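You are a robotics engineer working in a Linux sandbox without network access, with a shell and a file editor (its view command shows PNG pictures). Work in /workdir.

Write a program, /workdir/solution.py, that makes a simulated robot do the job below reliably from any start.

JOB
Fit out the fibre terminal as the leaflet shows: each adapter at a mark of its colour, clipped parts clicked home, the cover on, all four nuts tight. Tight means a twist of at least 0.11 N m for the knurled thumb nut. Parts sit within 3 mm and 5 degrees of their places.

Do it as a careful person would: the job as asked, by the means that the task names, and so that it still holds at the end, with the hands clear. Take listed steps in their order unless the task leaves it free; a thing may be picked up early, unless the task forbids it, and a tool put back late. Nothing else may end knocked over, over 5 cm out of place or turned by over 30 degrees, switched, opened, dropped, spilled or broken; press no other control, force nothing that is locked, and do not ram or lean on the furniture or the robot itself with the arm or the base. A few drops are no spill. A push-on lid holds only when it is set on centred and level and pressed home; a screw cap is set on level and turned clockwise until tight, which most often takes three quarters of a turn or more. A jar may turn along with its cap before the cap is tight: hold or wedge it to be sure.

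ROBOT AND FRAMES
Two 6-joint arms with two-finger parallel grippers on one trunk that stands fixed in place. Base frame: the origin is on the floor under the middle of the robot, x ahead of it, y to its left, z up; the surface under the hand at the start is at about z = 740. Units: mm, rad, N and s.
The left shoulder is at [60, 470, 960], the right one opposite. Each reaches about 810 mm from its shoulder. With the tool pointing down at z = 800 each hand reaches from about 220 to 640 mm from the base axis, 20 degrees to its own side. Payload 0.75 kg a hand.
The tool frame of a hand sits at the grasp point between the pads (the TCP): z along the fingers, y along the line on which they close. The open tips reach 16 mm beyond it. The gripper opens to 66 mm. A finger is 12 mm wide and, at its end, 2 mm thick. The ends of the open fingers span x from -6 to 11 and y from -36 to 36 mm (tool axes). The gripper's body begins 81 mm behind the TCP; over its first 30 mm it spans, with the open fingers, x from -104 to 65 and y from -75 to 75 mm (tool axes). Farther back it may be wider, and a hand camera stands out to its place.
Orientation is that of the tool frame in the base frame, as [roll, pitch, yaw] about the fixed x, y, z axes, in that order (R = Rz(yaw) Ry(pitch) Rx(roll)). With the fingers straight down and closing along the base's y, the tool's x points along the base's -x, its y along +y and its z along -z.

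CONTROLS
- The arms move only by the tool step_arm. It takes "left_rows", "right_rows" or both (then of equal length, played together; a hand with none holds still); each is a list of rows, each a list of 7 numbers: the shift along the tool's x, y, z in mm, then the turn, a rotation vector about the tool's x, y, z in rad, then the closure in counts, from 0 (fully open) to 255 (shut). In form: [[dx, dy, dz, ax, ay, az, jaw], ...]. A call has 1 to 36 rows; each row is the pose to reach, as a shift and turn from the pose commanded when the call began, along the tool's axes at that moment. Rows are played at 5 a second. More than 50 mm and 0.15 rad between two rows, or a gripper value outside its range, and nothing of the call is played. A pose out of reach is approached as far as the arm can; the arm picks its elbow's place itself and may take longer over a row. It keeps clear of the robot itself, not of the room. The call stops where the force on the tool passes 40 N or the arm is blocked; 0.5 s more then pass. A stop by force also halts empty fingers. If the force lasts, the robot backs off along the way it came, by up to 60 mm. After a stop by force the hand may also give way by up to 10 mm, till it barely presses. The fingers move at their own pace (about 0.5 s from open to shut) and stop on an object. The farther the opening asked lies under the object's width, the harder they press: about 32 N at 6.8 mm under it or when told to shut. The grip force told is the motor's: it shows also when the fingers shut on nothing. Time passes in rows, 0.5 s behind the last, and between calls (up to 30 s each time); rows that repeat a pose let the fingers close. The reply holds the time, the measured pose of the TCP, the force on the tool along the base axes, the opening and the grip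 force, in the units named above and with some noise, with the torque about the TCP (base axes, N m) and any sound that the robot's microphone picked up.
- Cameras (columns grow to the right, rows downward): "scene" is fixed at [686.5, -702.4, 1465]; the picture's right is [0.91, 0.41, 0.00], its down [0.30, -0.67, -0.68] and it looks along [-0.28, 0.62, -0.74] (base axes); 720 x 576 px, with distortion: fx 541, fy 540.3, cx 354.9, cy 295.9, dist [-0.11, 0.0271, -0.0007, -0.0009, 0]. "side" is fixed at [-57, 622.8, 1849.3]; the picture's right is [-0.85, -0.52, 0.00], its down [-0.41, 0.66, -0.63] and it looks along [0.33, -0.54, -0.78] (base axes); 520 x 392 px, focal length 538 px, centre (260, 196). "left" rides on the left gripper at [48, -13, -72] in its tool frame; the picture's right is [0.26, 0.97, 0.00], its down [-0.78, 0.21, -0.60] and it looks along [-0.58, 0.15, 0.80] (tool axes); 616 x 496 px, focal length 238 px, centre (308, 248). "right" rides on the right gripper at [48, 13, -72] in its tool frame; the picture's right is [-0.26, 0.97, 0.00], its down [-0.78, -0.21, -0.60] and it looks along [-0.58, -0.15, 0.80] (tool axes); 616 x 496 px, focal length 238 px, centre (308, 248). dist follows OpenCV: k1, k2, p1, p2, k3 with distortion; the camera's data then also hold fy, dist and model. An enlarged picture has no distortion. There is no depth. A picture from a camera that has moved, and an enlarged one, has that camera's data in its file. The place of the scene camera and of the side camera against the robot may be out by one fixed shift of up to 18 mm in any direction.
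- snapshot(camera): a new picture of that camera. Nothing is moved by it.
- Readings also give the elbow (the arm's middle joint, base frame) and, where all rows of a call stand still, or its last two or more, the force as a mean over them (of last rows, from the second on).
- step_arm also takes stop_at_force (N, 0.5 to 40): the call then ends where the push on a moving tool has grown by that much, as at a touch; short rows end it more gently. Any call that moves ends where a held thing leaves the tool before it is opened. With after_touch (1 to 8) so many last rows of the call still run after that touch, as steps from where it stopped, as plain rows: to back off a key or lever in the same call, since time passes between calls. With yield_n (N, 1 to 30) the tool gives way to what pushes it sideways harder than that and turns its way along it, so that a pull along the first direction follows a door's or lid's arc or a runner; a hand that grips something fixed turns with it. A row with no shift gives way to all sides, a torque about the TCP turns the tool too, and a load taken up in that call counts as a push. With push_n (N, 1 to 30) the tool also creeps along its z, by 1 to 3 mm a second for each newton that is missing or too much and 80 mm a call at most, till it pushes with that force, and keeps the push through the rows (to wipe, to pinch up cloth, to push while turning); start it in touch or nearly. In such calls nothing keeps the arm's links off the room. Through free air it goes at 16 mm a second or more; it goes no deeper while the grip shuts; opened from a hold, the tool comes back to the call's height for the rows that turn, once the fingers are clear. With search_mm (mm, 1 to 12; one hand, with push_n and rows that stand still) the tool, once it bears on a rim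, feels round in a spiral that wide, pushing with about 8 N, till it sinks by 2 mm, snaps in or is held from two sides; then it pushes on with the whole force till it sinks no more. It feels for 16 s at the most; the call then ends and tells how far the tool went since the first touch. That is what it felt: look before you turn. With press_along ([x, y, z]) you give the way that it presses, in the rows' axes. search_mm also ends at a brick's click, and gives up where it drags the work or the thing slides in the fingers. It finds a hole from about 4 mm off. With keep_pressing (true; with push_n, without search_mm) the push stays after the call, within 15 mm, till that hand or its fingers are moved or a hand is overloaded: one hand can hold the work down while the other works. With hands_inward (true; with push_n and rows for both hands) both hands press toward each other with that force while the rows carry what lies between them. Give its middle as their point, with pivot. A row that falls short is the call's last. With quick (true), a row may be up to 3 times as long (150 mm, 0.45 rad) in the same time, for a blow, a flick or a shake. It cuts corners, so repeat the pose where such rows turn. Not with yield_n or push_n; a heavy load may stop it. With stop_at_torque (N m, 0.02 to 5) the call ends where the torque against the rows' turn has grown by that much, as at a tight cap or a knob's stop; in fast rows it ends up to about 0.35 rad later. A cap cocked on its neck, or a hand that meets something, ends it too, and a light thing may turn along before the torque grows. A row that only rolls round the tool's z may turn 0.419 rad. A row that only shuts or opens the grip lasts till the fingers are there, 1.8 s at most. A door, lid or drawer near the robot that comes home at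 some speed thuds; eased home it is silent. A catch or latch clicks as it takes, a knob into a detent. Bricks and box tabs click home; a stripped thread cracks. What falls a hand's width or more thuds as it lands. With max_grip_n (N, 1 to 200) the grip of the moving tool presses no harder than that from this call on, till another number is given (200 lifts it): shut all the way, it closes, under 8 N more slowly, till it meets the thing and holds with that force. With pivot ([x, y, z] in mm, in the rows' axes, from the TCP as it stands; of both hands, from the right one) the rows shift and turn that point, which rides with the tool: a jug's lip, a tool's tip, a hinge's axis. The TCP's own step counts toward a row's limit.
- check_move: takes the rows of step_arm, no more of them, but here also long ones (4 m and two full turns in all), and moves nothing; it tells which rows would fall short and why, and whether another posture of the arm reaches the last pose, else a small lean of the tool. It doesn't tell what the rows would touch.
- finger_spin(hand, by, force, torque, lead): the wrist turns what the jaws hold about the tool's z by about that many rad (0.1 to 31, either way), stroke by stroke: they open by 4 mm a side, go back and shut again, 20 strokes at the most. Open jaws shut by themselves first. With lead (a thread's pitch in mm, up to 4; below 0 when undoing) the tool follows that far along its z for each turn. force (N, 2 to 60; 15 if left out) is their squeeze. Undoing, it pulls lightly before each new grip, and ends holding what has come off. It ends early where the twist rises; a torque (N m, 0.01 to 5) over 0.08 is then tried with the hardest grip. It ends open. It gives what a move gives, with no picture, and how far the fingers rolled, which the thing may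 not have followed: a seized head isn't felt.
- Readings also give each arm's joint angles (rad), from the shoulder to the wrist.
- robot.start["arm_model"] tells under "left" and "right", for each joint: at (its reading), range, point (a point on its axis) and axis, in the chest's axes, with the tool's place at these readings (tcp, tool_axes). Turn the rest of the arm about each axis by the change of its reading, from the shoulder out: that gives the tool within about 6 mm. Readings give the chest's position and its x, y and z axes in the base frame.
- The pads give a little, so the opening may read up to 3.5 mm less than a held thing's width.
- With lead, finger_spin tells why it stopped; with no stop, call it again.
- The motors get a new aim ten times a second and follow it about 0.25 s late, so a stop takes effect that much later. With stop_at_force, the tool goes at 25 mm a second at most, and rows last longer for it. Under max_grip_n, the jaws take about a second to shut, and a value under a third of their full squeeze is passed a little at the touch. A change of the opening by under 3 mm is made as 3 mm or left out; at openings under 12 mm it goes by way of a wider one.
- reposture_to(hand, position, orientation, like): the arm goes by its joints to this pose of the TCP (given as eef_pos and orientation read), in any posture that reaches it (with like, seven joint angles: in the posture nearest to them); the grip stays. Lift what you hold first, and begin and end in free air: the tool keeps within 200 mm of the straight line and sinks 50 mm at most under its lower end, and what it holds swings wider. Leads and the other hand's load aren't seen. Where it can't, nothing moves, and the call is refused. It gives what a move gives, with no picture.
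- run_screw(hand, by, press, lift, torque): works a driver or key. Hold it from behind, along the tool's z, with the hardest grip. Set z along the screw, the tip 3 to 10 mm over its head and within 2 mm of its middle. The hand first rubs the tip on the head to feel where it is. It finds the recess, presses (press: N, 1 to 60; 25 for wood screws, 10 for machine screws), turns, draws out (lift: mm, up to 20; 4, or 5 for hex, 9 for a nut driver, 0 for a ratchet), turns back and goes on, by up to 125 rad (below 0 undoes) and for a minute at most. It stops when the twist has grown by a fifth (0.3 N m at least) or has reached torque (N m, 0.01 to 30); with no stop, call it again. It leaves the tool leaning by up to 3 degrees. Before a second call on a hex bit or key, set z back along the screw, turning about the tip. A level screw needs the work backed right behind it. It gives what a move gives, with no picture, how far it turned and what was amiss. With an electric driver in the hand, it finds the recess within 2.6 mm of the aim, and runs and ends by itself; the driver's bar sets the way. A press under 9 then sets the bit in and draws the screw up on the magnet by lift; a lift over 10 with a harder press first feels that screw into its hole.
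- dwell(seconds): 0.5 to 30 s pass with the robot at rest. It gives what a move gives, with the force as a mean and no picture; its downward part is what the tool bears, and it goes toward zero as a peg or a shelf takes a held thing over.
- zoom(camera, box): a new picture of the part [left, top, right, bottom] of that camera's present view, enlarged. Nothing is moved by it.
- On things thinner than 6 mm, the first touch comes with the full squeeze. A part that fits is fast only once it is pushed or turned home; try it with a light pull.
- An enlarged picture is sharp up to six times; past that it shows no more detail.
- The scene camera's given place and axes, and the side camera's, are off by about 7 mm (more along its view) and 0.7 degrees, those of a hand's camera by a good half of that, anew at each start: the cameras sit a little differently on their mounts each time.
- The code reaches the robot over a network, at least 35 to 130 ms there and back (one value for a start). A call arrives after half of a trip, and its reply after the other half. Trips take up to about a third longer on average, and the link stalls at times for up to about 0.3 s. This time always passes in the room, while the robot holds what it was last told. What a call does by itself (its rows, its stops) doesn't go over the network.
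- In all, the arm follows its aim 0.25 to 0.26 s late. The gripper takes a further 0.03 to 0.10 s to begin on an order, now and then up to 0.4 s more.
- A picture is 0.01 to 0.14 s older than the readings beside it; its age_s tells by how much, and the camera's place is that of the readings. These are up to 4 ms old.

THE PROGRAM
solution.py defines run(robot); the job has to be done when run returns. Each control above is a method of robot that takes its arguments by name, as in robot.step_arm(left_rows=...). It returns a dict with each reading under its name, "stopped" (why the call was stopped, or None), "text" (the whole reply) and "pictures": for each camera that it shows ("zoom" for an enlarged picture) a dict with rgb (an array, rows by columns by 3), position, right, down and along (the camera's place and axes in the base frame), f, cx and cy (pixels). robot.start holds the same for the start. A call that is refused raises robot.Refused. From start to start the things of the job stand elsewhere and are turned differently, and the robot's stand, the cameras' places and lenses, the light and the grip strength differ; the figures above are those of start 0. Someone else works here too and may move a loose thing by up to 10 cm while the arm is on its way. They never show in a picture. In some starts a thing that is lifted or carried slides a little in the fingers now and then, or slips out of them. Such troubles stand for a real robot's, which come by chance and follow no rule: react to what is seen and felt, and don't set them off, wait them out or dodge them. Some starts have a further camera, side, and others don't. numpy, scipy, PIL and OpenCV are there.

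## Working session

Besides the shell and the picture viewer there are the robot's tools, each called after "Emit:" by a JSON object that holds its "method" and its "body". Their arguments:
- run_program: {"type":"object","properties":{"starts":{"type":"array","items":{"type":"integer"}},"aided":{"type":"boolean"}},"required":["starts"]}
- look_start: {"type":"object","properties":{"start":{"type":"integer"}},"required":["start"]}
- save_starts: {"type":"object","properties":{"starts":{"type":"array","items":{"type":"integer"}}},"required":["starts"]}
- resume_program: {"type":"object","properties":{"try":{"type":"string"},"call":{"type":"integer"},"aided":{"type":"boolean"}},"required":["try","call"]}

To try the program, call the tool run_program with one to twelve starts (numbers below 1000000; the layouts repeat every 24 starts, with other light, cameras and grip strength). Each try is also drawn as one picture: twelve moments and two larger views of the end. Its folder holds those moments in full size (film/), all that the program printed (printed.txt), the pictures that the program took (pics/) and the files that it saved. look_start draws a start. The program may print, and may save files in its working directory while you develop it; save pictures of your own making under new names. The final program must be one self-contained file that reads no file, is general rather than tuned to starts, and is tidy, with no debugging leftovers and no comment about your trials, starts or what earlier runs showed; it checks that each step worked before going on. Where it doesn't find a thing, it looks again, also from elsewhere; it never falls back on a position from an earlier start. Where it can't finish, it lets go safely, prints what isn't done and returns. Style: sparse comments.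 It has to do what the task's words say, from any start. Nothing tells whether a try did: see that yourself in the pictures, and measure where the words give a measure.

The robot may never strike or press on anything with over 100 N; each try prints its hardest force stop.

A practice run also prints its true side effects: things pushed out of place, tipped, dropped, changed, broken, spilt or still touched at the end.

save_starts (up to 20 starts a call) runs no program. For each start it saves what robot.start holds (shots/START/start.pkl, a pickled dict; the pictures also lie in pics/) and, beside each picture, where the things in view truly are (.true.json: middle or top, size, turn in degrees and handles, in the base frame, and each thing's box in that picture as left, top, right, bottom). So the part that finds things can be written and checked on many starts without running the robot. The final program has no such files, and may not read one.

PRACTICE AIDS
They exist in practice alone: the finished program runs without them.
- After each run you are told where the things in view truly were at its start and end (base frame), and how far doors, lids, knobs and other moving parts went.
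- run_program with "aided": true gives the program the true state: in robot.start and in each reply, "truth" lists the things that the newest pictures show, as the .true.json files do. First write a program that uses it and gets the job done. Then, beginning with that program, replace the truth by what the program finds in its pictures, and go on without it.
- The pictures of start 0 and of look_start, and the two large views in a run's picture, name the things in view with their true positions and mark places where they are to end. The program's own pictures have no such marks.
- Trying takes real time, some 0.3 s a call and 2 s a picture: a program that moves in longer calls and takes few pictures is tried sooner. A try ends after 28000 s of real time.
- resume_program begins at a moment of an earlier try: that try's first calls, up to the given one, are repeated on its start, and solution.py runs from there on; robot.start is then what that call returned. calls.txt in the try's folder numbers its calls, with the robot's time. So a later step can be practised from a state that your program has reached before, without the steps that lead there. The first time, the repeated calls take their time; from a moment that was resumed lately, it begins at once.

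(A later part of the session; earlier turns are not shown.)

View /tmp/chk2.png

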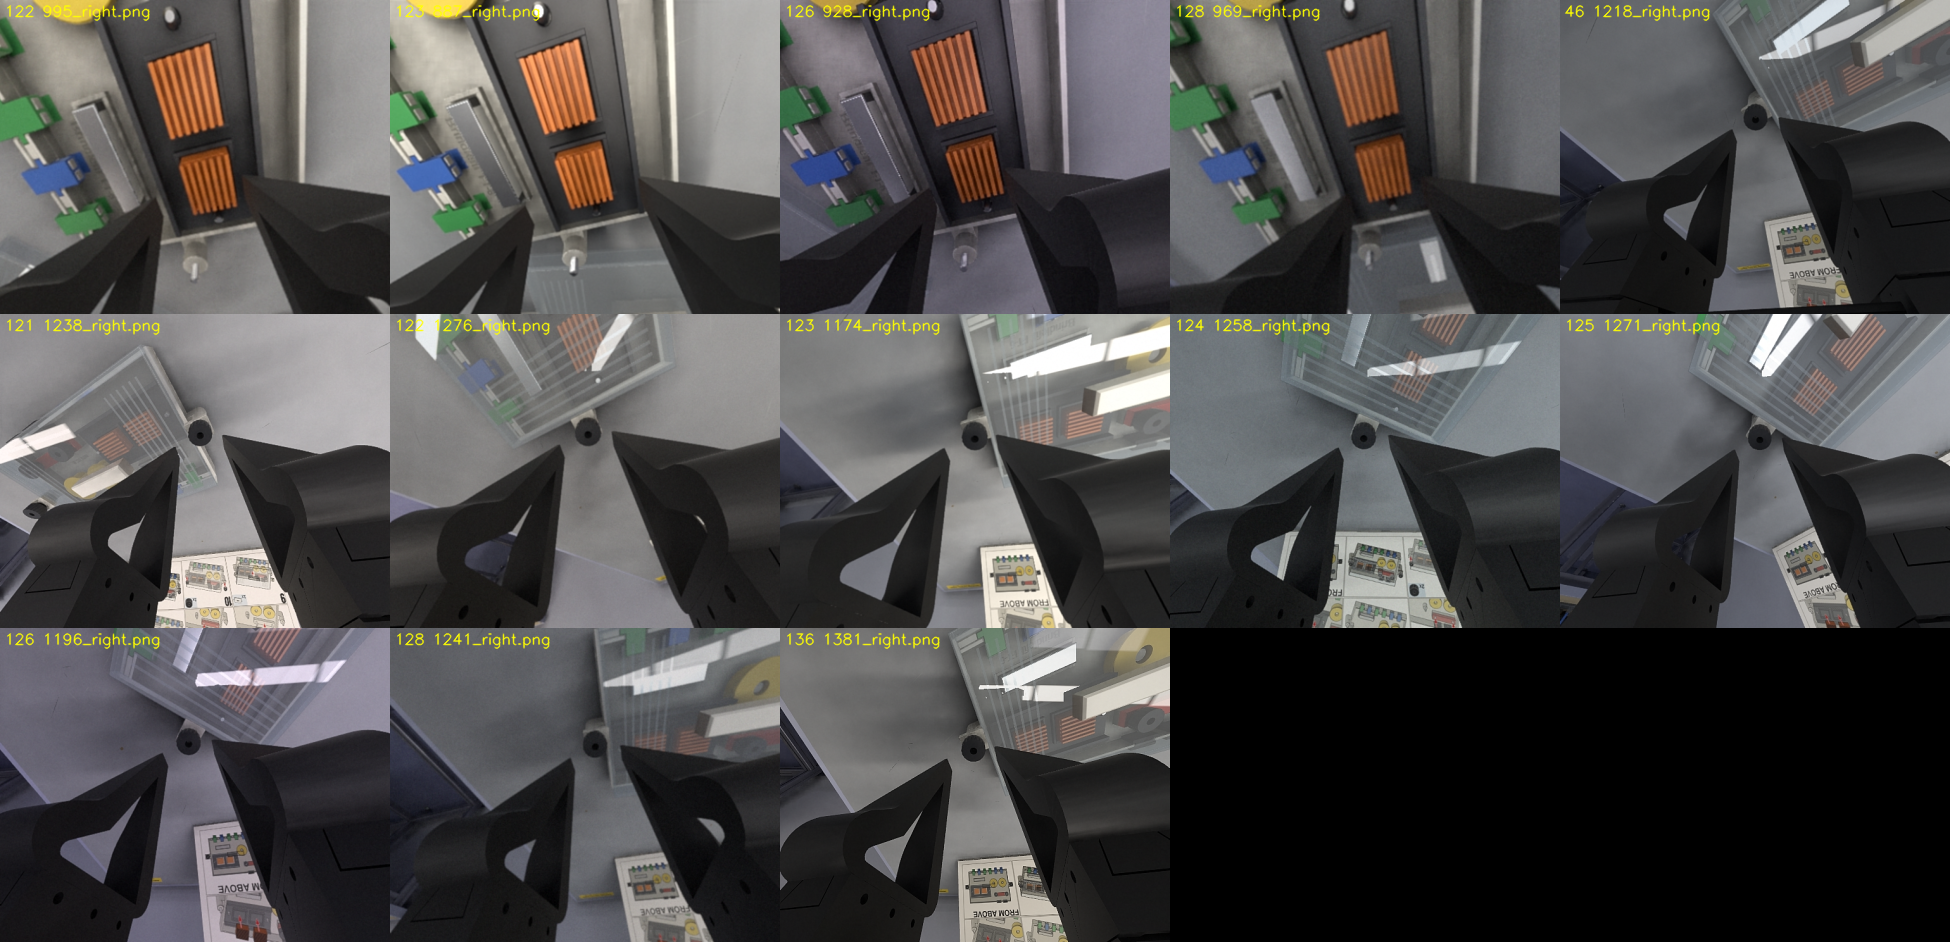

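View /tmp/f127.png

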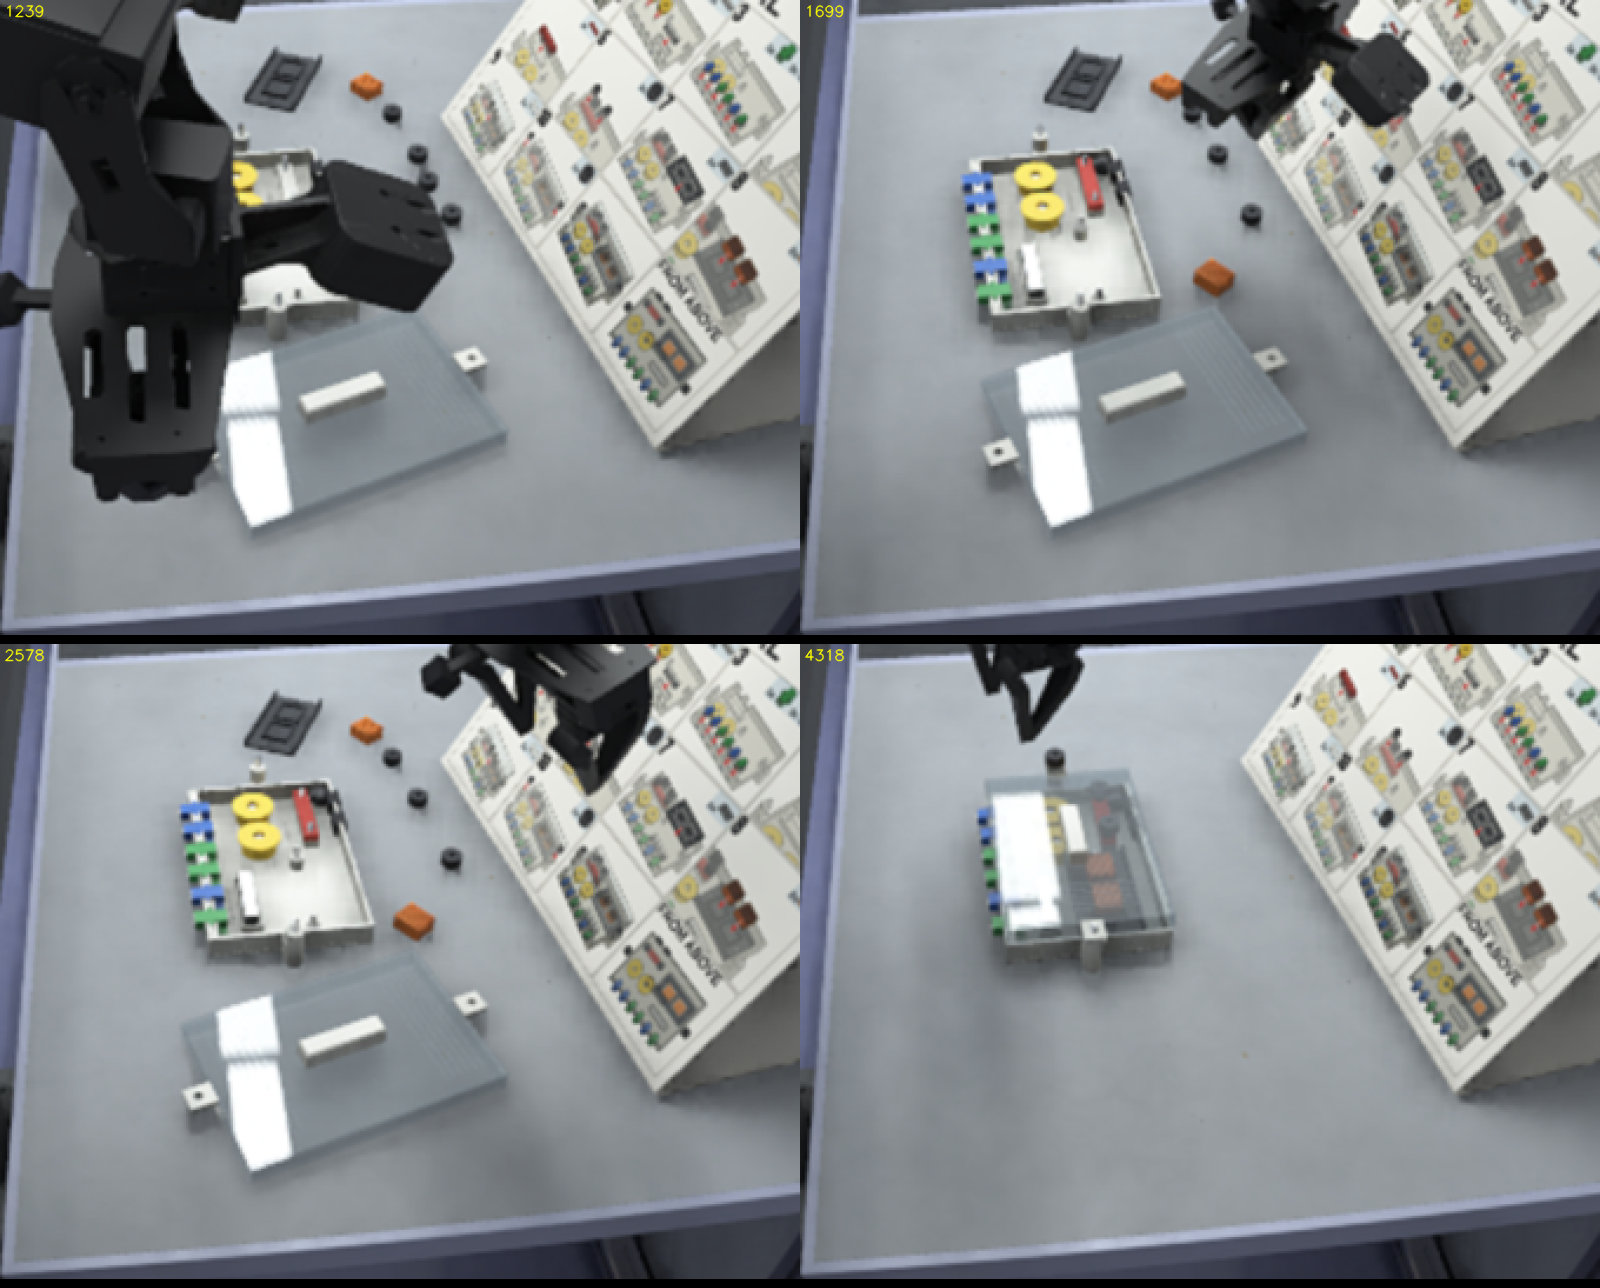

